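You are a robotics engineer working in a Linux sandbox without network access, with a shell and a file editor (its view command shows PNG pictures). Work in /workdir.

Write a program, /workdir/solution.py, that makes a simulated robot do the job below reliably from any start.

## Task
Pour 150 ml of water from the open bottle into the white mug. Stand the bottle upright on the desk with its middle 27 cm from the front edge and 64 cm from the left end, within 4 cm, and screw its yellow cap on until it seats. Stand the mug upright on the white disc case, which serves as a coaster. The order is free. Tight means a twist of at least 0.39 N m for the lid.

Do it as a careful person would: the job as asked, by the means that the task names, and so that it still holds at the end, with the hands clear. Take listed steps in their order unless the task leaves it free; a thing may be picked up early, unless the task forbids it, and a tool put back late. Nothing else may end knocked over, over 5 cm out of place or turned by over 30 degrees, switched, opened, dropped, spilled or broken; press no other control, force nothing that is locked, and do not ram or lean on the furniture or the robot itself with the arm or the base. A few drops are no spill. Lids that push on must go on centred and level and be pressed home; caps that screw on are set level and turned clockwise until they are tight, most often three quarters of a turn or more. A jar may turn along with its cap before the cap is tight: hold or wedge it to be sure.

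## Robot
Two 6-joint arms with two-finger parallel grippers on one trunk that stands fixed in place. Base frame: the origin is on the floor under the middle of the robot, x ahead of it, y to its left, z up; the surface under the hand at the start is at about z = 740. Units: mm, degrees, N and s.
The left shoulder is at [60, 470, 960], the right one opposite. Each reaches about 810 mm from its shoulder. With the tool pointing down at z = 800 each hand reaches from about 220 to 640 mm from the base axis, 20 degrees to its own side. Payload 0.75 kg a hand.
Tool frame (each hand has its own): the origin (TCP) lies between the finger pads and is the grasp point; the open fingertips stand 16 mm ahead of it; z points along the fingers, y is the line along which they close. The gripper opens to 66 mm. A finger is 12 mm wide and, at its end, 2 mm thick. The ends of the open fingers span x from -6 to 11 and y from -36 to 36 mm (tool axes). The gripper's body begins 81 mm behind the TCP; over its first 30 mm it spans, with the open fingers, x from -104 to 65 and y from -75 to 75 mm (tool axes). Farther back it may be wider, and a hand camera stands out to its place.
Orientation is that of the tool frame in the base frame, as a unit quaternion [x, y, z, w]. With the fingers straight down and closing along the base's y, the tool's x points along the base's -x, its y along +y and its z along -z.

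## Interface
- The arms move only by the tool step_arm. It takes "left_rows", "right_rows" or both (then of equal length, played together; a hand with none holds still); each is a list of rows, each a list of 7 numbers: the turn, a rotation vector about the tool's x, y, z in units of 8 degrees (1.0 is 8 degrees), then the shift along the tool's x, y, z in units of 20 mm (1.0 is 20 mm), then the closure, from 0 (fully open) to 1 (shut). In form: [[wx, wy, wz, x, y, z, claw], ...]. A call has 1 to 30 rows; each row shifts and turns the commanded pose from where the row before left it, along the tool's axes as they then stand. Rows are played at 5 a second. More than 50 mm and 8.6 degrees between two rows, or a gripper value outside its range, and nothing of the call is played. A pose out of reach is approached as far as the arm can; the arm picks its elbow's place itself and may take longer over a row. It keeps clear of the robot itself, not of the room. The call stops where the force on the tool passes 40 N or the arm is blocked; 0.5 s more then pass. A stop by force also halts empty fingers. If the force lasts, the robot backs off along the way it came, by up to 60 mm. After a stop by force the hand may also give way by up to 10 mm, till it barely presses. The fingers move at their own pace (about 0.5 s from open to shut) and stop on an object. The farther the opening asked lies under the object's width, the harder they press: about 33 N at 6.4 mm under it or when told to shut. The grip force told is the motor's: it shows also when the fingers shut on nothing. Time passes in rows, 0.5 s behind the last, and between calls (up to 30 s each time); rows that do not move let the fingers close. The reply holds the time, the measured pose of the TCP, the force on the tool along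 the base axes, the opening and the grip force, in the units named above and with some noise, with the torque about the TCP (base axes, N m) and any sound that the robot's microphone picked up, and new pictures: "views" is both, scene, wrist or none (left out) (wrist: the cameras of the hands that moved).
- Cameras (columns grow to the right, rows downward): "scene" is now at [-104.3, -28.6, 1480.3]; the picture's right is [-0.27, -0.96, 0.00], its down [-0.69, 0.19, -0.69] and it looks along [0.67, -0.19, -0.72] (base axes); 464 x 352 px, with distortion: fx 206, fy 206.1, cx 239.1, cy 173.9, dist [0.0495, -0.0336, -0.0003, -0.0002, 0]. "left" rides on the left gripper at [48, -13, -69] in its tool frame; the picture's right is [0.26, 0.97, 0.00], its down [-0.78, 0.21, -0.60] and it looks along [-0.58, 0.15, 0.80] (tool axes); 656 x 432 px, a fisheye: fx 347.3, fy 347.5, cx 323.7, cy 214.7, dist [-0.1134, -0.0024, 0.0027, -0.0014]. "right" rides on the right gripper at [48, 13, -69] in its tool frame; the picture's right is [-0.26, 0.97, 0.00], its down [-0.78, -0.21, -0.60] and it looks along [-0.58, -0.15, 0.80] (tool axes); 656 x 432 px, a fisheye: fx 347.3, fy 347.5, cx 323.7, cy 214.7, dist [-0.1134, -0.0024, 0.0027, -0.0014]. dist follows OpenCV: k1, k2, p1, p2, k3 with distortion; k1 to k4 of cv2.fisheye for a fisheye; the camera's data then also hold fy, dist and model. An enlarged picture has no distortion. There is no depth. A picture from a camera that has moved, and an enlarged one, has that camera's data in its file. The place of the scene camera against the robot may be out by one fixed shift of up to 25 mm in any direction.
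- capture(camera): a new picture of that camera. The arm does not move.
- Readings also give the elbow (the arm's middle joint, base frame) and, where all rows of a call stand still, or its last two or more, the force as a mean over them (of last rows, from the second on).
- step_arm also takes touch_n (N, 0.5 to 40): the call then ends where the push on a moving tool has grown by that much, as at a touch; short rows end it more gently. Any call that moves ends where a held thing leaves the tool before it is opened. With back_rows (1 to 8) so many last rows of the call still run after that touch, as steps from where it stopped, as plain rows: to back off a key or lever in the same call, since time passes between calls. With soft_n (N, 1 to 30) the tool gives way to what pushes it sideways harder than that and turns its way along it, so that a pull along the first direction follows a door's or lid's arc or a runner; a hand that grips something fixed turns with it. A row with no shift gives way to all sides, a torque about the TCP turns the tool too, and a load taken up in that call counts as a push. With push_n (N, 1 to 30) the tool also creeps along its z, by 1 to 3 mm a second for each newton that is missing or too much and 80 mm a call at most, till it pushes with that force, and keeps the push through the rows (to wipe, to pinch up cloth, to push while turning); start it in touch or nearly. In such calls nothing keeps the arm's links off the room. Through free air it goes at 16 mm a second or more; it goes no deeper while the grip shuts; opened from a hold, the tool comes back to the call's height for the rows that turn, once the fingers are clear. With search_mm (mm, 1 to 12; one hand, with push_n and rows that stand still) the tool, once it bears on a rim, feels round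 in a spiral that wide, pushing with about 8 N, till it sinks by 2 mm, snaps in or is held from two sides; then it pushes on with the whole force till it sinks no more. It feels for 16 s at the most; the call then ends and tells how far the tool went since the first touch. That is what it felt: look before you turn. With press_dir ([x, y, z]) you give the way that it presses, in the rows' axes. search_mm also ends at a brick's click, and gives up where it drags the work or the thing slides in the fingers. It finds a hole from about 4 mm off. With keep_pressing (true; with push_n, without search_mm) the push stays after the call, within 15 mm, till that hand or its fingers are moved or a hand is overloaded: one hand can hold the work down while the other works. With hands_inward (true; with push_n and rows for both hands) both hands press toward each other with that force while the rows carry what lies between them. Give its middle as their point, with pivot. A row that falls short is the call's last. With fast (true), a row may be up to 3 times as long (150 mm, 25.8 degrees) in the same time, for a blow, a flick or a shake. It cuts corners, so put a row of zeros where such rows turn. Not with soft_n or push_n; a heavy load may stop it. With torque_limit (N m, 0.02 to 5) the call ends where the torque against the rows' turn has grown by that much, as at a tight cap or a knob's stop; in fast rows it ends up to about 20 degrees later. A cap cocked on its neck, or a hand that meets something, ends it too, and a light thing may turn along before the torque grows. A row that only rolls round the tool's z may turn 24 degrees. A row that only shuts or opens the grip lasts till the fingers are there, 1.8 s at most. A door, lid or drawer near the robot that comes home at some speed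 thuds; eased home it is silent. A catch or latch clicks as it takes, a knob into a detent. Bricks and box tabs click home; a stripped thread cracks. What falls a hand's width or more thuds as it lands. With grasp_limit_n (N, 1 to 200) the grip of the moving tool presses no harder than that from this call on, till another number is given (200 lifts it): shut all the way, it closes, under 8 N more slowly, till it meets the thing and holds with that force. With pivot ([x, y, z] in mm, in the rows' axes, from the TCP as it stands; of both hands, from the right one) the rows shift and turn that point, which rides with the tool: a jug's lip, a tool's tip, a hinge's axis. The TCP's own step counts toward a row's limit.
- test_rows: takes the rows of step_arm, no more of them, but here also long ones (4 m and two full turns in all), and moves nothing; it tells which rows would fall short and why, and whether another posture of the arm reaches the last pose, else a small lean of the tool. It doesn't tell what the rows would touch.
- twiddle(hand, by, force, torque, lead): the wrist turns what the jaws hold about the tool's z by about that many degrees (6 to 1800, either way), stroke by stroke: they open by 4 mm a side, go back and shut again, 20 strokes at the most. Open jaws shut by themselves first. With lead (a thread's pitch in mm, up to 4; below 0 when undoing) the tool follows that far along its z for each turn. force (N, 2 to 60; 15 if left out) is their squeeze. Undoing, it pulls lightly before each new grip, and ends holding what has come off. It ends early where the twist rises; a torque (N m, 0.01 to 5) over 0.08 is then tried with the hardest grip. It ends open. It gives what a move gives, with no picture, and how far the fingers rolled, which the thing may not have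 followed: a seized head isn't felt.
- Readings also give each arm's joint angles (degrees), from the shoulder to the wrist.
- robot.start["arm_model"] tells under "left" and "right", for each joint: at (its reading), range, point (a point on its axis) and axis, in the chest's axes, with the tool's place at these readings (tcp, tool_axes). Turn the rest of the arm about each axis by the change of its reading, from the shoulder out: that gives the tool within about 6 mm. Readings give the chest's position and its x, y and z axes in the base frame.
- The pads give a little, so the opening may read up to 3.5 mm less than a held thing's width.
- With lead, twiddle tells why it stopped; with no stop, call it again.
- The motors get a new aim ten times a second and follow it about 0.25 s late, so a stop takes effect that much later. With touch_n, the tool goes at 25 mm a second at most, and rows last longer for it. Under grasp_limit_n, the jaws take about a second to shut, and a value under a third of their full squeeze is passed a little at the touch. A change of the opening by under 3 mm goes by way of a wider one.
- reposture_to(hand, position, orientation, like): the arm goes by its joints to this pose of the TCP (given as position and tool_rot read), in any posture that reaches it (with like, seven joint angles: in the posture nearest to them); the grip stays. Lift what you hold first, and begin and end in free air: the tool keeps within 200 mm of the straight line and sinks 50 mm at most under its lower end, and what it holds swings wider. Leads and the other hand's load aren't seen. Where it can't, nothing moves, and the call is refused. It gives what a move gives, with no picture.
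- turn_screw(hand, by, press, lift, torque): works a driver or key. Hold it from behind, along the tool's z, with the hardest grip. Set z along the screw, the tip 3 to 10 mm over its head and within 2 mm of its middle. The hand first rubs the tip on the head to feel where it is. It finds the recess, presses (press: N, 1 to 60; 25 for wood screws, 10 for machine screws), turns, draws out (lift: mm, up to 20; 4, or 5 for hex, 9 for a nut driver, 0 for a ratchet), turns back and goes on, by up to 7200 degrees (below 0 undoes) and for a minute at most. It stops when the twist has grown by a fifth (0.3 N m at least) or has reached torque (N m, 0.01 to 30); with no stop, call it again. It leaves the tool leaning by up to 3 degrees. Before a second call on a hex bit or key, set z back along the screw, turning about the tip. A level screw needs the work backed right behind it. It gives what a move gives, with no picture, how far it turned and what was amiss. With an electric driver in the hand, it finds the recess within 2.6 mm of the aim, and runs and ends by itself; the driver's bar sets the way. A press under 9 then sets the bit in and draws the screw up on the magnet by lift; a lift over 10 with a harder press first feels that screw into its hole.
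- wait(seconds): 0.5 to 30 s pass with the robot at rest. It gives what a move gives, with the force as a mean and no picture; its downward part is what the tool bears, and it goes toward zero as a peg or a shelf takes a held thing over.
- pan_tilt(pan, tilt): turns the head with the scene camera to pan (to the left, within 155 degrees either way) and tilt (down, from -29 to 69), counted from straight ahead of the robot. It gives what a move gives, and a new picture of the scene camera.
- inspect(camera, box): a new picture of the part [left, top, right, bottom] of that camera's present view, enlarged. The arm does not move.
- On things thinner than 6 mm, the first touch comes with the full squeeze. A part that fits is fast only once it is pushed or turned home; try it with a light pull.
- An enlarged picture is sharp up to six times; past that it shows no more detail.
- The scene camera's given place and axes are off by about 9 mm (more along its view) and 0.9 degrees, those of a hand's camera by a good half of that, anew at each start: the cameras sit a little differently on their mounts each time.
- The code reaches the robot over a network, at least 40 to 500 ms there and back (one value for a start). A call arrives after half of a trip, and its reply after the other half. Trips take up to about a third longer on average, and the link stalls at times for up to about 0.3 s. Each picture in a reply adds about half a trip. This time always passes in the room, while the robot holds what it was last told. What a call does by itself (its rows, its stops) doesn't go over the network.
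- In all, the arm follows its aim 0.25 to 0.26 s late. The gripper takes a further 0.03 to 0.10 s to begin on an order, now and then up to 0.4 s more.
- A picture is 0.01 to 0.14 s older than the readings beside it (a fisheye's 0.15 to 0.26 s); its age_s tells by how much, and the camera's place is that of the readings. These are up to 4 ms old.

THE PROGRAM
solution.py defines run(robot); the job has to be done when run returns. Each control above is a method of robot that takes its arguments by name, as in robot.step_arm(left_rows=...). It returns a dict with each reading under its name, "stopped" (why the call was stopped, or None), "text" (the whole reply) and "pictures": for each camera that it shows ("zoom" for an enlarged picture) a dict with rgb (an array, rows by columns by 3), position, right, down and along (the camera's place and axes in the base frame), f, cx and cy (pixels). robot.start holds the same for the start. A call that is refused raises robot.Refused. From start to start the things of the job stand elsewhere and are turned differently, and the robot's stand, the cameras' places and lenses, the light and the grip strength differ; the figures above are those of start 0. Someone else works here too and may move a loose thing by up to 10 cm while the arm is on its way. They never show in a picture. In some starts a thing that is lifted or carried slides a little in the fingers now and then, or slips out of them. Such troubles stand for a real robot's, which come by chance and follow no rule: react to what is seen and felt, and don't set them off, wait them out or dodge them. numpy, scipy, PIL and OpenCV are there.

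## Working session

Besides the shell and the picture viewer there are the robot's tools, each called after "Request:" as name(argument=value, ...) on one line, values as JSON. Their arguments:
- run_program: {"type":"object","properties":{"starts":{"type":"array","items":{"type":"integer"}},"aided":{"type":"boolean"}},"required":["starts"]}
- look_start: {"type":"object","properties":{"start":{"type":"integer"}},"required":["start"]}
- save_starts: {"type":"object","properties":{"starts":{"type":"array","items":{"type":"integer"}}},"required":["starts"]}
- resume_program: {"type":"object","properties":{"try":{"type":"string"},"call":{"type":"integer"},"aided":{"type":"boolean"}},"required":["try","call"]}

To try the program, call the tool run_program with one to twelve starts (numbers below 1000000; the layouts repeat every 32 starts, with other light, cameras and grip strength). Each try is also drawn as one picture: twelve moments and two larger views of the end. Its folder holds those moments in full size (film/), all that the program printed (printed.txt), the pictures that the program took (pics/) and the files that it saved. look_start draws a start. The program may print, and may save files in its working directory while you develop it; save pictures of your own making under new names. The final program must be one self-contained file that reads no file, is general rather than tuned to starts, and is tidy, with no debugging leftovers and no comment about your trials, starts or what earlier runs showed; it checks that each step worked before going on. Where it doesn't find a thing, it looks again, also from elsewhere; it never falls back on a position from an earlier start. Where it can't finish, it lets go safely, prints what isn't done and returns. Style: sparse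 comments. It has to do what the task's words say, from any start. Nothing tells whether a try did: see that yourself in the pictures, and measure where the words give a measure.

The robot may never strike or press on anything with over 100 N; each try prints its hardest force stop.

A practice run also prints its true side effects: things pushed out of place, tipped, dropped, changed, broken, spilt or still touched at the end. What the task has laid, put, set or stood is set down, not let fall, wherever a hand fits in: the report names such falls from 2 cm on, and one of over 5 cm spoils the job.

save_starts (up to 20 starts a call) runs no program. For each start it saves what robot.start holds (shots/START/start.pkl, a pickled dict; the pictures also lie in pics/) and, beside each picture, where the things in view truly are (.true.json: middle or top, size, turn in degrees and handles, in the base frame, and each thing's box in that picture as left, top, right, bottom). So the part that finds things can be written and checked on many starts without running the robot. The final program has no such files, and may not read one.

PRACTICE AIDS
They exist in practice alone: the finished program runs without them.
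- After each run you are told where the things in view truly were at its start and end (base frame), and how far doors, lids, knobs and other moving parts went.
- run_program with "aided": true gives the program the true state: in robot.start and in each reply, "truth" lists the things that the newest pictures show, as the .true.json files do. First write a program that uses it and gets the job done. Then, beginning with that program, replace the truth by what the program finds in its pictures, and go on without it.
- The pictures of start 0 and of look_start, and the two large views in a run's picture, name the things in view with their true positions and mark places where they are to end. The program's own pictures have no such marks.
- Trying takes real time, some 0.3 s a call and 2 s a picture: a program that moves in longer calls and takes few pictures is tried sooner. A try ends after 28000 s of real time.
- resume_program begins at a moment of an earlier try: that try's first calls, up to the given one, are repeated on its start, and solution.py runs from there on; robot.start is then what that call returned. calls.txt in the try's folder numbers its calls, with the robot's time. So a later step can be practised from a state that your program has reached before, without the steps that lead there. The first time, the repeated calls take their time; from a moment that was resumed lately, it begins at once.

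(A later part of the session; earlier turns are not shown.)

```bash
cd /workdir && cat vis.py
```

```text
LIGHT, GREEN, YELLOW, ANY = range(4)
FULL = np.array([0.12, 0.15, 0.25, 0.15])


def channels(rgb):
    c = np.log(rgb.astype(np.float32) + 10)
    light = c.mean(-1)
    bright = c[light >= np.percentile(light[::4, ::4], 60)][::7]
    r, g, b = np.moveaxis(c - np.median(bright, axis=0), -1, 0)
    return np.dstack([light, np.maximum(g - np.maximum(r, b), 0), np.maximum(np.minimum(r, g) - b, 0), b - r])


def sample(img, uv):
    flat = np.clip(uv, -9999, 9999).astype(np.float32).reshape(-1, 2)
    n = len(flat)
    flat = np.pad(flat, ((0, -n % 1024), (0, 0))).reshape(-1, 1024, 2)
    out = cv2.remap(img, flat, None, cv2.INTER_LINEAR, borderMode=cv2.BORDER_REPLICATE)
    return out.reshape((-1,) + img.shape[2:])[:n].reshape(uv.shape[:-1] + img.shape[2:])


def line(a, b, inward, kind, n=12):
    a, b = np.asarray(a, float), np.asarray(b, float)
    P = a + (b - a) * np.linspace(0, 1, n)[:, None]
    return np.c_[P, np.tile(np.r_[unit(b - a), unit(inward), kind], (n, 1))]


def arc(r, z, mid, half, inward, kind, n=24):
    a = mid + np.radians(half) * (np.arange(n) + 0.5 - n / 2) * 2 / n
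    out = np.c_[np.cos(a), np.sin(a), 0 * a]
    return np.c_[r * out + z * UP, np.cross(UP, out), inward[0] * out + inward[1] * UP, np.full(n, kind)]


def flanks(r, z0, z1, eye, kind, n=12):
    mid, half = facing(r, eye)
    outs = [along(np.degrees(mid) + s * half) for s in (1, -1)]
    return np.vstack([line(r * o + z0 * UP, r * o + z1 * UP, -o, kind, n) for o in outs])


def facing(r, eye):
    return np.arctan2(eye[1], eye[0]), np.degrees(np.arccos(min(r / np.hypot(*eye[:2]), 0.95)))


def along(heading):
    return np.array([np.cos(np.radians(heading)), np.sin(np.radians(heading)), 0.0])


class Pose:
    def __init__(self, p, R=np.eye(3), score=0.0):
        self.p, self.R, self.score = np.array(p, float), R, score

    def __call__(self, P):
        return np.asarray(P, float) @ self.R.T + self.p

    def local(self, P):
        return (np.asarray(P, float) - self.p) @ self.R

    def __mul__(self, other):
        return Pose(self(other.p), self.R @ other.R)

    def inverse(self):
        return Pose(-self.p @ self.R, self.R.T)

    def moved(self, by):
        return Pose(self.p + by, self.R)

    def toward(self, other, n):
        w = rotvec(other.R @ self.R.T)
        return [Pose(self.p + (other.p - self.p) * t, spun(w * t) @ self.R) for t in np.arange(1, n + 1) / n]

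    @property
    def up(self):
        return self.R[:, 2]


def outline(view, shape, pose):
    E = shape(pose.local(view.p))
    P = pose(E[:, :3])
    uv = view.pixel(P)
    t = unit(view.pixel(P + 0.1 * E[:, 3:6] @ pose.R.T) - uv + 1e-9)
    n = np.c_[t[:, 1], -t[:, 0]]
    n *= np.where(((view.pixel(P + 0.1 * E[:, 6:9] @ pose.R.T) - uv) * n).sum(1) < 0, -1, 1)[:, None]
    return P, uv, n, E[:, 9].astype(int)


def contrast(view, img, uv, n, kind, gap):
    d = sample(img, uv + gap * n) - sample(img, uv - gap * n)
    d[..., ANY] = np.abs(d[..., LIGHT]) + np.abs(d[..., ANY])
    d = np.take_along_axis(d, np.broadcast_to(kind, d.shape[:-1])[..., None], -1)[..., 0]
    return d / FULL[kind] * view.shows(uv)


def search(view, shape, pose, shifts, step):
    P, _, n, kind = outline(view, shape, pose)
    px = max(step * view.scale(P.mean(0)), 1.4)
    img = view.blurred(0.45 * px)
    score = np.concatenate([
        np.clip(contrast(view, img, view.pixel(P + part[:, None]), n, kind, 0.6 * px), -1, 1).mean(1)
        for part in np.array_split(shifts, len(shifts) // 2000 + 1)])
    return score


def fit(views, shape, pose, slack=(30, 30, 30, 6, 6, 0), reaches=(4, 3, 2, 1.2, 0.8)):
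    slack = np.maximum(np.array(slack, float), 1e-4)
    total = np.zeros(6)
    pose = Pose(pose.p, pose.R)
    for reach in reaches:
        found = [outline(v, shape, pose) for v in views]
        pivot = np.vstack([f[0] for f in found]).mean(0)
        J, e, w, tol, seen = [], [], [], [], 0
        for view, (P, uv, n, kind) in zip(views, found):
            k = view.scale(pivot)
            px = max(reach * k, 2.0)
            s = np.linspace(-px, px, 41)
            gap = max(px / 6, 1.0)
            c = contrast(view, view.blurred(0.6 * gap), uv + s[:, None, None] * n, n, kind, gap)
            best = (np.sign(c) * np.sqrt(np.abs(c)) * (1 - 0.25 * (s[:, None] / px) ** 2 * (reach > 1.5))).argmax(0)
            G = np.stack([((view.pixel(P + 0.1 * a) - uv) * n).sum(1) * 10 / k for a in np.eye(3)], 1)
            J.append(np.c_[G, np.radians(np.cross(P - pivot, G))] @ np.kron(np.eye(2), pose.R))
            e.append(s[best] / k)
            w.append(np.clip(c[best, np.arange(len(P))], 0, 1) * (best % 40 > 0))
            tol.append(np.full(len(P), max(reach / 4, 0.6 / k)))
            seen += view.shows(uv).sum()
        J, e, w, tol = np.vstack(J), np.concatenate(e), np.concatenate(w), np.concatenate(tol)
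        x = np.zeros(6)
        for widen in (4, 3, 2, 1.5, 1, 1, 1):
            W = w / (1 + ((e - J @ x) / (widen * tol)) ** 2) ** 2 / (3 * tol) ** 2
            x = np.linalg.solve(J.T * W @ J + np.diag(slack ** -2), J.T @ (W * e) - total / slack ** 2)
        total += x
        dR = Rot.from_rotvec(pose.R @ x[3:], degrees=True).as_matrix()
        score = (w * (np.abs(e - J @ x) < 2 * tol)).sum() / max(seen, 30)
        pose = Pose(pivot + dR @ (pose.p - pivot) + pose.R @ x[:3], dR @ pose.R, score)
    return pose


def grid(*spans):
    axes = [np.arange(-round(half / step), round(half / step) + 1) * step for half, step in spans]
    return np.stack(np.meshgrid(*axes), -1).reshape(-1, len(spans)).astype(float)


def sight_grid(view, p, across, step, deep, deep_step):
    z = unit(p - view.p)
    x = unit(np.cross(view.R[:, 1], z))
    return grid((across, step), (across, step), (deep, deep_step)) @ np.array([x, np.cross(z, x), z])


def finger_shape(width):
    E = []
    for s in (1, -1):
        near, far = np.array([7.5, s * width / 2, 16]), np.array([-2.5, s * width / 2, 16])
        outer = near + [0, s * 1.55, 0]
        inner_run, outer_run = np.array([-0.352, s * 0.096, -1]), np.array([0.199, s * 0.439, -1])
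        E += [line(far + inner_run, far + 20 * inner_run, [0, -s, 0], LIGHT),
              line(far + [1, 0, 0], near - [1, 0, 0], [0, -s, 0], LIGHT),
              line(outer + outer_run, outer + 20 * outer_run, [1, 0, 0.3], LIGHT)]
    return lambda eye: np.vstack(E)


LABEL_R, LABEL_LOW, LABEL_HIGH = 32.4, 63.5, 112.4
RING_R, RING_LOW, RING_HIGH = 15.6, 198.1, 201.8


def label_shape(eye):
    mid, half = facing(LABEL_R, eye)
    half -= 4
    return np.vstack([arc(LABEL_R, LABEL_LOW, mid, half, (0, 1), GREEN, 32),
                      arc(LABEL_R, LABEL_HIGH - 1.3, mid, half, (0, 1), GREEN),
                      arc(LABEL_R, LABEL_HIGH, mid, half, (0, -1), GREEN, 12),
                      flanks(LABEL_R, LABEL_LOW + 1, LABEL_HIGH - 1, eye, ANY, 16)])


def ring_shape(eye):
    mid, half = facing(RING_R, eye)
    return np.vstack([arc(RING_R, RING_LOW, mid, half - 4, (0, 1), YELLOW, 20),
                      arc(RING_R, RING_HIGH, mid, half - 4, (0, -1), YELLOW, 20),
                      flanks(RING_R, RING_LOW + 1, RING_HIGH - 1, eye, YELLOW, 4)])


def bottle_shape(eye):
    return np.vstack([label_shape(eye), ring_shape(eye)])


MUG_R, MUG_H, MUG_WALL, MUG_FLOOR = 39.0, 95.0, 3.2, 5.5
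CASE = np.array([125.0, 142.0, 10.0])


def tube_side(C, T, radius, eye, toward, kind):
    n = unit(np.cross(T, C - eye))
    n *= np.sign((n * toward).sum(1))[:, None]
    return np.c_[C + radius * n, T, -n, np.full(len(C), kind)]


def rim_shape(eye):
    E = arc(MUG_R - MUG_WALL / 2, MUG_H - MUG_WALL / 2, 0, 180, (1, 0), LIGHT, 64)
    C, T, out = E[:, :3], E[:, 3:6], E[:, 6:9]
    near = (out * (eye - C)).sum(1) > 0
    return np.vstack([tube_side(C, T, MUG_WALL / 2, eye, -out, LIGHT)[near],
                      tube_side(C, T, MUG_WALL / 2, eye, out, ANY)[~near],
                      arc(MUG_R - MUG_WALL + 0.3, MUG_H - 1, np.arctan2(-eye[1], -eye[0]), 80, (1, 0), LIGHT)])


def mug_shape(eye):
    return np.vstack([rim_shape(eye), flanks(MUG_R, 8, MUG_H - 6, eye, ANY, 12)])


def case_shape(eye):
    E = []
    for a, b in ((0, 1), (1, 0)):
        for s in (1, -1):
            out, run = s * np.eye(3)[a], np.eye(3)[b] * (CASE[b] / 2 - 3)
            mid = out * (CASE[a] / 2 - 0.5) + CASE[2] * UP
            E.append(line(mid - out * 0.7 - run, mid - out * 0.7 + run, -out, LIGHT, 16))
            if eye @ out > CASE[a] / 2:
                mid = mid - CASE[2] * UP
            E.append(line(mid + out * 0.5 - run, mid + out * 0.5 + run, out, LIGHT, 16))
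    return np.vstack(E)


CAP_R, CAP_H = 15.6, 13.0
MOUTH, CROWN = 213.0, 217.5


def cap_shape(eye, low=0.0, high=CAP_H):
    mid, half = facing(CAP_R, eye)
    return np.vstack([arc(CAP_R - 0.7, high - 0.4, mid + np.pi, 175 - half, (-1, 0), YELLOW),
                      arc(CAP_R, low + 0.3, mid, half - 5, (-1, 0), YELLOW),
                      flanks(CAP_R, high - CAP_H + 1, high - 2, eye, YELLOW, 4)])


def crown_shape(eye):
    return cap_shape(eye, RING_LOW, CROWN)


def collar_shape(eye):
    mid = np.arctan2(eye[1], eye[0])
    return np.vstack([arc(RING_R - 0.2, RING_LOW + 0.5, mid, 85, (-1, 0), YELLOW, 36),
                      arc(RING_R - 1.1, RING_HIGH, mid, 85, (1, 0), YELLOW, 36)])
```

```bash
cd /workdir && cat per.py
```

```text
# posts: upright cylinders (x, top, radius) that the hands keep clear of
Kind = namedtuple("Kind", "name shapes low high radius grain least sure posts")
BOTTLE = Kind("bottle", (label_shape, bottle_shape), 60, 205, 35, 2.0, 0.3, 0.42, ((0, 150, 33), (0, 185, 26), (0, 220, 17)))
MUG = Kind("mug", (rim_shape, mug_shape), 0, 95, 45, 2.0, 0.4, 0.55, ((0, 95, 40), (50, 84, 9), (66, 80, 12)))
COASTER = Kind("disc case", (case_shape,), 0, 10, 95, 2.0, 0.42, 0.56, ())
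CAP = Kind("cap", (cap_shape,), 0, 13, 22, 1.5, 0.48, 0.6, ((0, 13, 16),))
NECK = Kind("bottle's neck", (collar_shape,), 198, 202, 22, 0.8, 0.48, 0.6, ())
TOP = Kind("cap on the bottle", (crown_shape,), 198, 218, 22, 1.5, 0.4, 0.53, ())


def best(view, shape, pose, shifts, step):
    score = search(view, shape, pose, shifts, step)
    return Pose(pose.p + shifts[score.argmax()], pose.R, score.max())


def find_edge(view, mid, inward, half):
    run = half * np.cross(UP, inward)
    shape = lambda eye: line(-run, run, inward, LIGHT, 60)
    shifts = grid((130, 2)) * inward
    found = max((best(view, shape, Pose(mid, turn(UP, a)), shifts, 3) for a in range(-12, 13)), key=lambda f: f.score)
    return fit([view], shape, found, (5, 5, 0, 0, 0, 1), (4, 3))


def case_guesses(view, middle, span):
    light = view.blurred(0.5)[..., LIGHT]
    lines = np.clip(cv2.morphologyEx(light, cv2.MORPH_BLACKHAT, np.ones((5, 5))) / 0.25, 0, 1)
    dark = np.float32(light < np.percentile(light, 75) - 0.45)
    maps = cv2.GaussianBlur(np.dstack([lines, dark]), (0, 0), 0.8)
    steps = np.arange(-span - 90, span + 90, 2.0)
    cells = np.stack(np.broadcast_arrays(steps[:, None], steps, CASE[2]), -1)
    a, b = (CASE[:2] / 4).round().astype(int) * 2
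    border = np.zeros((a + 9, b + 9), np.float32)
    border[:], border[3:-3, 3:-3], border[6:-6, 6:-6], border[9:-9, 9:-9] = -0.5, 1, -0.5, 0
    found = []
    for yaw in range(-90, 90, 3):
        frame = Pose(middle, turn(UP, yaw))
        top = sample(maps, view.pixel(frame(cells)))
        score = cv2.filter2D(top[..., 0], -1, border) / (6 * (a + b)) - 0.5 * cv2.blur(top[..., 1], (b, a))
        score[apart(cells, 0) > span] = -1
        for _ in range(3):
            cell = cells.reshape(-1, 3)[score.argmax()]
            found.append(Pose(frame(cell - CASE[2] * UP), frame.R, score.max()))
            score[apart(cells, cell) < 20] = -1
    return distinct(found, 5)


def distinct(found, n):
    kept = []
    for pose in sorted(found, key=lambda f: -f.score):
        if len(kept) < n and all(apart(pose.p, k.p) > 15 for k in kept):
            kept.append(pose)
    return kept


def guesses(view, kind, middle, span):
    if kind is COASTER:
        return case_guesses(view, middle, span)
    shifts = grid((span, 2.5), (span, 2.5), (0, 1))
    score = search(view, kind.shapes[-1] if kind is BOTTLE else kind.shapes[0], Pose(middle), shifts, 2.5)
    return distinct([Pose(middle + shifts[i], score=score[i]) for i in np.argsort(score)[-200:]], 3)


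def handle_scores(view, mug, yaws):
    a = np.radians(np.linspace(-55, 80, 16))
    middle, run = np.c_[44 + 27 * np.cos(a), 0 * a, 51 + 27 * np.sin(a)], np.c_[-np.sin(a), 0 * a, np.cos(a)]
    img = view.blurred(max(0.9 * view.scale(mug.p), 0.7))
    read = lambda P: sample(img, view.pixel(mug(P)))[..., [LIGHT, ANY]]
    eye = mug.local(view.p)
    glaze = np.median(read(arc(MUG_R - 1.5, MUG_H, 0, 180, (1, 0), 0)[:, :3]), axis=0)
    scores = []
    for yaw in yaws:
        C, T = middle @ turn(UP, yaw).T, run @ turn(UP, yaw).T
        n = unit(np.cross(T, C - eye))
        path = C[:, None] + np.arange(2, 90, 3)[:, None] * unit(eye - C)[:, None]
        open_view = ~((np.hypot(path[..., 0], path[..., 1]) < MUG_R + 3) & (path[..., 2] < MUG_H + 3)).any(1)
        step = [np.abs(read(C + s * 7.5 * n) - read(C + s * 3.5 * n)) @ [1, 2] for s in (1, -1)]
        rough = np.abs(read(C + 3 * T) - read(C - 3 * T)) @ [1, 2]
        alike = np.exp(-(((read(C) - glaze) / [0.5, 0.06]) ** 2).sum(1))
        evidence = np.clip((np.sqrt(step[0] * step[1]) - rough) / 0.1, -0.3, 1) * alike
        scores.append((evidence * open_view).sum() / len(a) + 0.15 * (1 - open_view.mean()))
    return np.array(scores)


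def waterline(view, mug):
    eye = mug.local(view.p)
    heights = np.arange(4, MUG_H - 8, 0.5)
    wall = arc(MUG_R - MUG_WALL, 0, np.arctan2(-eye[1], -eye[0]), 55, (1, 0), 0, 56)[:, :3] + heights[:, None, None] * UP
    gate = wall + (eye - wall) * (MUG_H - wall[..., 2:]) / (eye[2] - wall[..., 2:])
    c = sample(view.blurred(0.8), view.pixel(mug(wall)))
    seen = np.hypot(gate[..., 0], gate[..., 1]) < MUG_R - MUG_WALL - 1.5
    step = c[:-5] - c[5:]
    vote = np.minimum(np.clip(step[..., ANY] / 0.04, -1, 1), np.clip(-step[..., LIGHT] / 0.06, -1, 1)) * seen[:-5]
    score = vote.sum(1) / np.maximum(seen[:-5].sum(1), 20)
    near = np.abs(np.arange(len(score)) - score.argmax()) <= 4
    weight = np.maximum(score - 0.5 * score.max(), 1e-9) * near
    return (heights[:-5] + 1.25) @ weight / weight.sum(), score.max()
```

```bash
cd /workdir && cat arm.py
```

```text
def enlarge(robot, camera, view, points, margin):
    points = np.asarray(points, float).reshape(-1, 3)
    uv = view.pixel((points[:, None] + margin * np.vstack([np.eye(3), -np.eye(3)])).reshape(-1, 3))
    size = np.array(view.rgb.shape[1::-1], float)
    half = np.clip(np.ptp(uv, axis=0), size / 6, size) / 2
    mid = np.clip((uv.min(0) + uv.max(0)) / 2, half, size - half)
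    return View(robot.inspect(camera=camera, box=[float(x) for x in (*(mid - half), *(mid + half))])["pictures"]["zoom"])


class Head:
    def __init__(self, robot):
        self.robot = robot
        self.view = None

    def face(self, pan=0, tilt=48):
        self.view = View(self.robot.pan_tilt(pan=pan, tilt=tilt)["pictures"]["scene"])

    def look(self, points, margin):
        view = enlarge(self.robot, "scene", self.view, points, margin)
        keep(view)
        return view


DESK_Z, SAFE_Z, EASY_REACH = 740.0, 1055.0, 585.0
STAND_FRONT, STAND_TOP = 170.0, 835.0
# balls (x, y, z, radius) that enclose the open hand, in tool axes
HAND = np.array([[2, 35, 8, 8], [2, -35, 8, 8], [0, 45, -30, 18], [0, -45, -30, 18], [0, 55, -75, 25], [0, -55, -75, 25],
                 [0, 55, -105, 25], [0, -55, -105, 25], [45, 0, -85, 25], [-80, 0, -100, 28], [-40, 0, -110, 35],
                 [0, 0, -120, 50], [0, 0, -160, 45], [0, 0, -200, 50]], float)


class Arm:
    def __init__(self, robot, side):
        self.robot, self.side = robot, side
        self.outward = 1 if side == "left" else -1
        model = robot.start["arm_model"][side]
        joints = np.array([model["point"][i] for i in (1, 3, 5)] + [model["tcp"]]) + robot.start["chest position"]
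        self.shoulder, self.links = joints[0], np.linalg.norm(np.diff(joints, axis=0), axis=1)
        self.take(robot.start)
        self.aim = self.goal = self.pose
        self.claw, self.opening = 0.0, 66
        self.lens = robot.start["pictures"][side]
        view = View(self.lens)
        self.told = self.mount = self.pose.inverse() * Pose(view.p, view.R)
        self.bias = np.zeros(3)
        self.parked = None
        self.way_back = None

    def take(self, reply):
        s = self.side
        self.reply = reply
        self.pose = Pose(reply[s + "_position"], Rot.from_quat(reply[s + "_tool_rot"]).as_matrix())
        self.roll = reply[s + "_joint angles"][-1]
        self.width = reply[s + "_width"]
        self.twist = -np.array(reply[s + "_ft_torque"]) @ self.pose.up
        self.push = reply[s + "_ft_force"][2]
        return reply

    @property
    def eye(self):
        return self.pose * self.mount

    def radial(self, p):
        return bearing(p - self.shoulder)

    def wrist(self, pose):
        return pose.p - self.links[2] * pose.up - self.shoulder

    def drawn_in(self, pose):
        wrist = self.wrist(pose)
        excess = np.hypot(*wrist[:2]) - np.sqrt(EASY_REACH ** 2 - wrist[2] ** 2)
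        return pose.moved(-max(excess, 0) * along(bearing(wrist)))

    def posture(self, pose):
        """Balls round the hand and forearm, and the degrees left before the arm is stretched, folded or singular."""
        wrist = self.wrist(pose)
        fold = np.degrees(np.arccos(min(np.linalg.norm(wrist) / self.links[:2].sum(), 1)))
        slope = np.degrees(np.arctan2(np.hypot(*wrist[:2]), wrist[2]))
        forearm = np.sin(np.radians(slope + fold)) * along(bearing(wrist)) + np.cos(np.radians(slope + fold)) * UP
        bend = np.degrees(np.arccos(np.clip(forearm @ pose.up, -1, 1)))
        balls = np.r_[np.c_[pose(HAND[:, :3]), HAND[:, 3]],
                      [[*(self.shoulder + wrist - back * forearm), 42] for back in (50, 100, 150, 200)]]
        return balls, min((fold - 12) / 2, 66 - fold, 78 - slope + fold, (bend - 12) / 2, 120 - bend)

    def room(self, poses, posts=()):
        """The least margin along these poses, in mm or fifths of a degree; below zero they won't do."""
        balls, ease = map(np.array, zip(*map(self.posture, poses)))
        gaps = [np.maximum(balls[..., 0] - STAND_FRONT, balls[..., 2] - STAND_TOP)]
        gaps += [np.maximum(apart(balls[..., :3], post[:3]) - post[3], balls[..., 2] - post[2]) for post in posts]
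        return min((np.array(gaps) - balls[..., 3]).min() - 8, 5 * ease.min(), 20)

    def play(self, poses, rest=0, **options):
        rows, last = [], self.aim
        for pose in poses:
            rows.append([*(rotvec(last.R.T @ pose.R) / 8), *(last.local(pose.p) / 20), self.claw])
            last = pose
        rows = np.array(rows + [[0] * 6 + [self.claw]] * rest).tolist()
        for i in range(0, len(rows), 30):
            reply = self.take(self.robot.step_arm(**{self.side + "_rows": rows[i:i + 30]}, **options))
            stopped = reply["stopped"] or next((key for key in reply if "out of reach" in key), None)
            log_move(self)
            if stopped:
                self.aim = self.goal = self.pose
                raise (Jolted if "force" in stopped else Missed)(f"the {self.side} arm stopped: {stopped}")
        self.aim = last

    def through(self, poses, speed=35, spin=7, rest=0, within=None):
        """Moves by the poses, keeping the lead that the command needs over the soft joints."""
        shift, twist = self.aim.p - self.goal.p, self.aim.R @ self.goal.R.T
        steps = [self.aim]
        for pose in poses:
            a, b = steps[-1], Pose(pose.p + shift, twist @ pose.R)
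            rows = max(1, np.linalg.norm(b.p - a.p) / speed, np.linalg.norm(rotvec(b.R @ a.R.T)) / spin)
            steps += a.toward(b, int(np.ceil(rows)))
        self.parked, self.goal = None, poses[-1]
        self.play(steps[1:], max(rest, 2 if within else 0))
        if self.way_back is not None:
            self.way_back += poses
        if within:
            self.trim(within)

    def go(self, pose, **options):
        downward = pose.p[2] < self.goal.p[2] - 3
        try:
            self.through([pose], **options)
        except Jolted:
            # Far out, the joints' friction alone can read as a force that stops the arm.
            if downward:
                raise
            log('JOLT')
            self.through([pose], **options)

    def trim(self, within):
        for _ in range(6):
            d, w = self.goal.p - self.pose.p, rotvec(self.goal.R @ self.pose.R.T)
            if np.linalg.norm(d * [1, 1, 0.5]) < within and np.linalg.norm(w) < 0.5 + 0.4 * within:
                break
            aim = Pose(self.aim.p + np.clip(d * [0.8, 0.8, 0.6], -8, 8), spun(np.clip(0.6 * w, -2, 2)) @ self.aim.R)
            if np.linalg.norm(aim.p - self.goal.p - 15 * UP) > 45:
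                break
            self.play([aim], 2)

    def roll_by(self, angle, pivot=(0, 0, 0), **options):
        centre, back = self.goal * Pose(pivot), Pose(pivot).inverse()
        self.through([centre * Pose([0, 0, 0], turn(UP, angle * t / 3)) * back for t in (1, 2, 3)], **options)

    def park(self, sideways=False):
        if self.parked is not sideways:
            if sideways:
                heading = -8 * self.outward
                pose = Pose(self.shoulder + 460 * along(heading) + 100 * UP, attitude(heading, 90))
            else:
                pose = Pose(self.shoulder + 340 * along(0) + 140 * UP, attitude(0, 0))
            self.take(self.robot.reposture_to(hand=self.side, position=pose.p.tolist(), like=[0, 20, 0, 100, 0, 0, 0],
                                              orientation=Rot.from_matrix(pose.R).as_quat().tolist()))
            self.aim = self.goal = pose
            self.parked = sideways
            log_move(self)

    def open(self, opening=None):
        self.opening = opening or self.opening
        self.claw, self.way_back = 1 - self.opening / 66, None
        self.play([], 4)

    def close(self, widths, gently=False):
        self.claw, self.widths = 1.0, widths
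        if gently:
            self.play([], 6, grasp_limit_n=8)
        self.play([], 5, grasp_limit_n=200)
        check(self.holds(), f"the {self.side} hand's grip missed")

    def holds(self):
        return self.claw == 1 and self.widths[0] < self.width < self.widths[1]

    def lift(self, height):
        self.way_back = [self.goal.moved(height * UP)]
        self.go(self.goal.moved(height * UP), speed=6, within=4)
        self.check_load()

    def check_load(self):
        check(self.holds(), f"the {self.side} hand lost what it held")

    def press(self, force, rows, **options):
        self.play([], rows, push_n=force, press_dir=(self.aim.R.T @ -UP).tolist(), **options)
        self.aim = self.goal = self.pose

    def sink(self, seat):
        """Lowers the tool in small steps that steer it sideways, until it bears lightly or is down at the seat."""
        self.goal, deepest = seat, self.aim.p[2] - (self.pose.p[2] - seat.p[2]) - 22
        for _ in range(20):
            d, w = seat.p - self.pose.p, rotvec(seat.R @ self.pose.R.T)
            if d[2] > -1.2 or self.aim.p[2] < deepest or self.push > 20:
                break
            down = 2.5 * (apart(d, 0) < 1.2 or d[2] > -SEAT - 1)
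            self.play([Pose(self.aim.p + np.clip(0.6 * d, -1.5, 1.5) * [1, 1, 0] - down * UP, spun(0.4 * w) @ self.aim.R)], 2)
        self.play([self.aim.moved(-3 * UP)], 2)

    def set_down(self):
        self.press(4, 22)
        self.way_back = None

    def leave(self):
        """Puts back what is still carried, lets go and withdraws upward."""
        if self.parked is not None:
            return
        if self.way_back and self.holds():
            for pose in self.way_back[::-1]:
                self.go(pose, speed=10, spin=4, within=6)
            self.set_down()
        self.open()
        sideways = bool(self.goal.up[2] > -0.4)
        height = max(SAFE_Z - self.goal.p[2], 0)
        way = [self.goal.moved(min(h, height) * UP) for h in (40, 80, height)]
        if sideways:
            way[-1].R = attitude(bearing(self.goal.up), 90)
        way = [self.drawn_in(pose) for pose in way]
        self.through(way[:2], speed=5)
        self.go(way[2], speed=15)
        self.park(sideways)

    def look(self, points, margin):
        view = View(self.lens)
        view.p, view.R = self.eye.p, self.eye.R
        view = enlarge(self.robot, self.side, view, points, margin)
        self.pose = Pose(view.p, view.R) * self.told.inverse()
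        view.p, view.R = self.eye.p, self.eye.R
        keep(view, self)
        return view

    def see(self, kind, guess, span=0, tilt=6):
        ends = guess([kind.low * UP, kind.high * UP])
        view, g = self.look(ends, kind.radius + span), kind.grain
        if span:
            guess = best(view, kind.shapes[0], guess, sight_grid(view, ends.mean(0), span, g, 0.7 * span, 3 * g), g)
        for shape in kind.shapes:
            guess = fit([view], shape, guess, (30, 30, 30, tilt, tilt, 0), g * np.array([2.5, 2, 1.5, 1, 0.6, 0.4]))
        log('   see', kind.name, guess.p, guess.up[:2] * 57.3, guess.score, 'in tool', self.pose.local(guess(kind.high * UP)))
        check(guess.score > 0.6 * kind.least, f"the {self.side} hand's camera lost sight of the {kind.name}")
        return guess

    def calibrate(self):
        """Finds the camera's true mount from the fingertips, seen against the bare desk."""
        for x, y, heading in ((280, 400, 80), (290, 350, 100), (300, 300, 60)):
            low = Pose([x, y * self.outward, DESK_Z + 100], attitude(-heading * self.outward, 0))
            self.through([Pose([*low.p[:2], SAFE_Z], low.R), low], speed=45, spin=8, rest=5)
            view, shape = self.look(self.pose([[0, 42, 10], [0, -42, 10]]), 14), finger_shape(self.width)
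            found = best(view, shape, self.pose, grid((16, 1.2), (16, 1.2), (16, 2)) @ view.R.T, 1.2)
            found = fit([view], shape, found, (9, 9, 9, 0.5, 0.5, 0.5), (2, 1.5, 1, 0.6, 0.4))
            log('calib', self.side, found.score, (found.inverse() * Pose(view.p, view.R)).p - self.told.p)
            self.go(Pose([*low.p[:2], SAFE_Z], low.R), speed=45)
            if found.score > 0.7:
                self.mount = found.inverse() * Pose(view.p, view.R)
                break
        self.park()
```

```bash
cd /workdir && sed -n 1,330p job.py
```

```text
FROM_FRONT, FROM_LEFT = 270.0, 640.0
ML_PER_MM = np.pi * (MUG_R - MUG_WALL) ** 2 / 1e3
LEVEL = MUG_FLOOR + 150 / ML_PER_MM
REST_TILT, FIRST_TILT, RISE = 70.0, 83.3, 9.0  # degrees, and mm of level for each further degree
TIGHT, SEAT = 0.39, 7.0
GRIP_Z, CARRY, SWING = 100.0, 25.0, 5.0
BOTTLE_WIDTH, WALL_WIDTH, CAP_WIDTH = (48, 65), (1.5, 14), (22, 35)


def stood(kind, found, eye, z):
    """Slides what was found along the line of sight until it stands at the height z."""
    half = (kind.low + kind.high) / 2 * found.up
    return Pose(on_level(eye, found.p + half, z + half[2]) - half, found.R, found.score)


def side_hold(bottle, heading, back=0.0, z=GRIP_Z, lean=80):
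    plumb = upright(bottle.up)
    R = plumb @ attitude(heading, lean)
    return Pose(bottle.p + plumb @ (z * UP - back * along(heading)) - 2.5 * R[:, 0], R)


def side_way(bottle, heading):
    high = SAFE_Z - DESK_Z
    return [side_hold(bottle, heading, *stage)
            for stage in ((100, high, 90), (95, 120), (60, 170), (0, 170), (0, GRIP_Z), (0, high, 90))]


def rim_hold(mug, heading, side, lean, depth=20):
    plumb = upright(mug.up)
    run = depth * np.tan(np.radians(lean + 15))
    sag = 35 - np.sqrt(35 ** 2 - (min(run, 55) / 2 + 4) ** 2)
    tip = (MUG_H - depth) * UP + side * (37 - sag / 2) * along(heading + 90) + (min(run, 55) / 2 - 10) * along(heading)
    R = plumb @ attitude(heading, lean)
    return Pose(mug.p + plumb @ tip - R @ [7.5, 0, 16], R)


def top_hold(top, up, heading, above=0.0):
    return Pose(top + (6 + above) * up, upright(up) @ attitude(heading, 0))


def route(start, end, centre, gap=145):
    """Points from start to end that bend round the centre."""
    a, r = bearing(start - centre), np.maximum([apart(start, centre), apart(end, centre)], gap)
    sweep = (bearing(end - centre) - a + 180) % 360 - 180
    bow = [centre + np.interp(t, [0, 1], r) * along(a + t * sweep) for t in np.linspace(0, 1, 6)]
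    return [np.array([*p[:2], start[2]]) for p in bow + [end]]


Pinch = namedtuple("Pinch", "arm room cost first last side lean poses")


class Hold:
    """How the bottle sits in a hand."""

    def __init__(self, arm, bottle, heading):
        self.arm, self.heading = arm, heading
        self.plumb = turn(UP, -heading) @ upright(bottle.up) @ turn(UP, heading)
        self.inside = arm.pose.inverse() * Pose(bottle.p, turn(UP, heading) @ self.plumb)

    def tool(self, waist, heading, tilt=0.0):
        R = turn(UP, heading) @ turn([1, 0, 0], tilt) @ self.plumb
        return Pose(waist + self.arm.bias - GRIP_Z * R[:, 2], R) * self.inside.inverse()

    def bottle(self):
        return (self.arm.pose * self.inside).moved(-self.arm.bias)

    def renew(self):
        self.arm.check_load()
        bottle = self.arm.see(BOTTLE, self.arm.pose * self.inside)
        self.inside = self.arm.pose.inverse() * bottle


class Job:
    def __init__(self, robot):
        self.robot, self.head = robot, Head(robot)
        self.arms = self.left, self.right = Arm(robot, "left"), Arm(robot, "right")
        self.desk, self.goal = DESK_Z, None
        self.at = {}
        self.level, self.capped, self.tight = 0.0, False, False

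    # Places are kept as the scene camera sees them; arm.bias carries them over to an arm.

    def settle(self, kind, found, eye):
        raised = stood(kind, found, eye, self.desk + CASE[2])
        if kind is MUG and COASTER in self.at and apart(raised.p, self.at[COASTER].p) < CASE[0] / 2:
            return raised
        return stood(kind, found, eye, self.desk)

    def spot(self, kind, guess, span=0):
        view = self.head.look(guess([kind.low * UP, kind.high * UP]), kind.radius + span + 15)
        if span:
            guess = best(view, kind.shapes[-1], guess, grid((span, 1.5), (span, 1.5), (0, 1)), 1.5)
        found = fit([view], kind.shapes[-1], guess, (30, 30, 30, 0.5, 0.5, 3 * (kind is COASTER)))
        log('   spot', kind.name, found.p, found.score)
        if kind is MUG:
            yaws = np.arange(0, 360, 4)
            found.R = turn(UP, yaws[handle_scores(view, Pose(found.p), yaws).argmax()])
        self.seen_z = found.p[2]
        return self.settle(kind, found, view.p)

    def overview(self, eye, span):
        middle = np.array([470, -50, self.desk])
        return eye.look(middle + grid((span - 40, span - 40), (span, span), (0, 1)), 20), middle

    def scan(self, kind, view, middle, span):
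        found = Pose(middle)
        for guess in guesses(view, kind, middle, span):
            found = max(found, self.spot(kind, guess), key=lambda f: f.score)
            if found.score > kind.sure:
                break
        return found

    def find(self, *kinds, needed=True):
        missing = list(kinds)
        for pan, span in ((0, 260), (-25, 320), (25, 320))[:3 if needed else 1]:
            if pan:
                self.head.face(pan)
            view, middle = self.overview(self.head, span)
            for kind in list(missing):
                found = self.scan(kind, view, middle, span)
                if found.score > kind.least:
                    self.at[kind] = found
                    missing.remove(kind)
            if pan:
                self.head.face()
            if not missing:
                return True
        if needed:
            for kind in missing:
                self.find_by_hand(kind)
        return needed

    def find_by_hand(self, kind):
        for arm in self.arms:
            arm.park()
            arm.go(Pose([300, 190 * arm.outward - 50, SAFE_Z + 40], attitude(-35 * arm.outward, 0)), rest=5)
            view, middle = self.overview(arm, 260)
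            fits = [fit([view], kind.shapes[-1], guess, (30, 30, 30, 5, 5, 3 * (kind is COASTER)))
                    for guess in guesses(view, kind, middle + arm.bias, 260)]
            found = max(fits, key=lambda f: f.score)
            arm.park()
            if found.score > kind.least:
                self.at[kind] = Pose([*(found.p - arm.bias)[:2], self.desk], found.R)
                return
        raise Missed(f"the {kind.name} is nowhere to be seen")

    def recheck(self, *kinds):
        """Stops the step if one of these has been moved; an arm may hide it, so it has to show elsewhere."""
        for kind in kinds:
            found = self.spot(kind, self.at[kind])
            if found.score < kind.sure:
                view, middle = self.overview(self.head, 260)
                found = self.scan(kind, view, self.at[kind].p, 130)
            if found.score > kind.sure and apart(found.p, self.at[kind].p) > 12:
                self.at[kind] = found
                raise Missed(f"the {kind.name} has been moved")

    def posts(self, arm, *kinds):
        return [np.r_[self.at[kind]([x, 0, top]) + arm.bias, r] for kind in kinds for x, top, r in kind.posts]

    def measure_desk(self):
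        self.head.face()
        self.find(BOTTLE, MUG)
        heights = []
        for kind in (BOTTLE, MUG):
            self.spot(kind, self.at[kind])
            heights.append(self.seen_z)
        self.desk = np.clip(np.mean(heights), DESK_Z - 35, DESK_Z + 35)
        for arm in self.arms:
            arm.bias = (DESK_Z - self.desk) * UP
        self.find(BOTTLE, MUG, CAP)
        end, end_gap = self.desk_edge([430, 520], along(-90), 130, ((0, 48), (20, 48)))
        front, front_gap = self.desk_edge([130, -1050], along(0), 220, ((-45, 40), (-55, 42)))
        self.goal = self.at[CAP].p + (FROM_FRONT - front_gap) * front + (FROM_LEFT - end_gap) * end
        log('desk', self.desk, 'goal', self.goal, 'from cap', self.goal - self.at[CAP].p)

    def desk_edge(self, near, inward, half, glances):
        """The edge's inward direction and its distance from the cap, both taken in one pose of the head."""
        middle, run = np.array([*near, self.desk]), half * np.cross(UP, inward)
        for glance in glances:
            self.head.face(*glance)
            cap = self.spot(CAP, self.at[CAP], 40)
            view = self.head.look([middle + a * run + b * inward for a, b in product((1, -1), (130, -130))], 10)
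            edge = find_edge(view, middle, inward, half)
            self.head.face()
            if edge.score > 0.5 and cap.score > CAP.least:
                return inward, edge.local(cap.p) @ inward
        raise Missed("an edge of the desk isn't seen")

    def side_heading(self, arm, place, stages=slice(None), margin=0):
        bottle, posts = Pose(place + arm.bias), self.posts(arm, MUG)
        room, heading = max((arm.room(side_way(bottle, arm.radial(bottle.p) + a)[stages], posts) - abs(a) / 20,
                             arm.radial(bottle.p) + a) for a in range(-50, 51, 10))
        return heading if room > margin else None

    def take_bottle(self, arm):
        heading = self.side_heading(arm, self.at[BOTTLE].p)
        check(heading is not None, f"the {arm.side} hand has no way to the bottle")
        bottle = Pose(self.at[BOTTLE].p + arm.bias)
        high, low = side_way(bottle, heading)[:2]
        arm.park(sideways=True)
        arm.open(66)
        arm.go(high)
        self.recheck(BOTTLE, MUG)
        arm.go(low, speed=25, rest=5)
        bottle = arm.see(BOTTLE, bottle, 55)
        arm.go(side_hold(bottle, heading, 60, 115), speed=10, within=4)
        bottle = arm.see(BOTTLE, bottle, 6)
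        # The label fills the open jaws, so they go round the taper and slide down from there.
        arm.through([side_hold(bottle, heading, 60, 170), side_hold(bottle, heading, 0, 170)], speed=8, within=3)
        arm.go(side_hold(bottle, heading, 0, 138), speed=4, within=2)
        bottle = arm.see(BOTTLE, bottle)
        arm.go(side_hold(bottle, heading), speed=4, within=2)
        arm.close(BOTTLE_WIDTH, gently=True)
        held = arm.see(BOTTLE, bottle)
        found = self.spot(BOTTLE, self.at[BOTTLE], 30)
        arm.bias = held.p - (found if found.score > BOTTLE.least else self.at[BOTTLE]).p
        log('bias', arm.side, arm.bias); log_true(self.robot, 'bottle')
        return Hold(arm, Pose(held.p, bottle.R), heading)

    def carry(self, hold, place, heading):
        arm = hold.arm
        if arm.way_back is None:
            arm.lift(CARRY)
            hold.renew()
        start = np.array([*hold.bottle().p[:2], self.desk + GRIP_Z + CARRY])
        points = route(start, place, self.at[MUG].p)
        headings = np.linspace(hold.heading, heading, len(points))
        arm.through([hold.tool(p, h) for p, h in zip(points, headings)], speed=12, spin=4, rest=3)
        hold.heading = heading
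        hold.renew()
        log_true(self.robot, 'bottle')

    def put_bottle(self, hold, place):
        heading = self.side_heading(hold.arm, place, slice(4, 5))
        check(heading is not None, f"the {hold.arm.side} hand can't put the bottle down there")
        self.carry(hold, place, heading)
        hold.arm.go(hold.tool(place + (GRIP_Z + 15) * UP, hold.heading), speed=5, within=5)
        hold.arm.set_down()
        hold.arm.leave()
        log_true(self.robot, 'bottle')

    def free_place(self, near, gaps, suits):
        places = self.goal + grid((220, 10), (220, 10), (0, 1))
        places = places[(places[:, 0] < self.goal[0] + 45) & (places[:, 1] > self.goal[1] - 25)]
        for place in places[np.argsort(apart(places, near))]:
            if (all(apart(place, self.at[kind].p) > gap for kind, gap in gaps.items() if kind in self.at)
                    and self.side_heading(self.right, place, margin=8) is not None and suits(place)):
                log('place', place, place - self.goal)
                return place
        raise Missed("there is no free place for the bottle")

    def pinches(self):
        """The ways to carry the mug to the case by its wall, leaving the bottle aside; the easiest first."""
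        ways = []
        for arm, lean, side in product(self.arms, (15, 22, 30, 37, 44, 50, 55), (1, -1)):
            mug, seat = Pose(self.at[MUG].p + arm.bias), Pose(self.at[COASTER](CASE[2] * UP) + arm.bias)
            for a, b in product(range(-60, 61, 10), (-15, 0, 15)):
                first, last = arm.radial(mug.p) + a, arm.radial(seat.p) + b
                view = Pose(mug.p - 90 * along(first) + 200 * UP, attitude(first, 0.6 * lean - 8))
                high = arm.drawn_in(Pose([*view.p[:2], SAFE_Z], view.R))
                pick, put = rim_hold(mug, first, side, lean), rim_hold(seat, last, side, lean)
                room = arm.room([view, pick, put, put.moved(60 * UP)])
                if room > 0:
                    room = min(room, arm.room([pick], self.posts(arm, MUG)[1:]))
                    ways.append(Pinch(arm, room, lean / 10 + (abs(a) + abs(b)) / 25, first, last, side, lean,
                                      [high, *high.toward(view, 2), *view.toward(pick, 4), *pick.toward(put, 4)]))
        return sorted(ways, key=lambda way: way.cost - way.room)

    def pinch_room(self, way, bottle):
        if apart(np.linspace(self.at[MUG].p, self.at[COASTER].p, 12), bottle).min() < 130:
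            return -1
        posts = [np.r_[bottle + way.arm.bias + top * UP, r] for _, top, r in BOTTLE.posts]
        return min(way.room, way.arm.room(way.poses, posts))

    def plan_pinch(self, suits=lambda way: True):
        ways = [way._replace(room=self.pinch_room(way, self.at[BOTTLE].p)) for way in filter(suits, self.pinches())]
        way = min((way for way in ways if way.room > 2), key=lambda way: way.cost - way.room, default=None)
        log('pinch', way and (way.arm.side, *np.round(way[1:7])))
        return way

    def mug_seated(self):
        return COASTER in self.at and apart(self.at[MUG].p, self.at[COASTER].p) < 24

    def clear_way(self):
        self.find(CAP, needed=False)
        ways = self.pinches()[:40:8] if COASTER in self.at else None
        place = self.free_place(self.goal, {MUG: 175, COASTER: 175, CAP: 85},
                                lambda p: ways is None or any(self.pinch_room(way, p) > 0.7 * way.room for way in ways))
        self.put_bottle(self.take_bottle(self.right), place)
        self.find(COASTER, BOTTLE, MUG)

    def seat_mug(self):
        if not self.mug_seated():
            self.find(COASTER, needed=False)
        self.find(BOTTLE, MUG)
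        if self.mug_seated():
            return
        way = COASTER in self.at and self.plan_pinch()
        if not way:
            self.clear_way()
            way = self.plan_pinch()
            check(way, "neither hand has a way to the mug")
        arm, first, (high, _, view) = way.arm, way.first, way.poses[:3]
        arm.park()
        arm.open(44)
        arm.go(high)
        self.recheck(BOTTLE, MUG)
        arm.go(view, speed=25, rest=5)
        mug = arm.see(MUG, Pose(self.at[MUG].p + arm.bias), 55)
        self.recheck(MUG, COASTER)
        arm.bias = mug.p - self.at[MUG].p
        way = self.plan_pinch(lambda other: other.arm is arm and abs(other.first - first) < 15)
        check(way, f"the {arm.side} hand has no way to the mug")
        arm.go(rim_hold(mug, way.first, way.side, way.lean).moved(50 * UP), speed=15, spin=5, within=3)
        mug = arm.see(MUG, mug, 10)
        arm.go(rim_hold(mug, way.first, way.side, way.lean), speed=6, within=3)
        arm.close(WALL_WIDTH)
        log_true(self.robot, 'mug')
        pick, spin = arm.goal, turn(UP, way.last - way.first)
        seat = mug.p + self.at[COASTER](CASE[2] * UP) - self.at[MUG].p - SWING * along(way.last)
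        put = Pose(seat + spin @ (pick.p - mug.p), spin @ pick.R)
        arm.lift(put.p[2] - pick.p[2] + 32)
        log_true(self.robot, 'mug')
        arm.go(put.moved(28 * UP), speed=10, spin=3, within=4)
        arm.check_load()
        log_true(self.robot, 'mug')
        arm.set_down()
```

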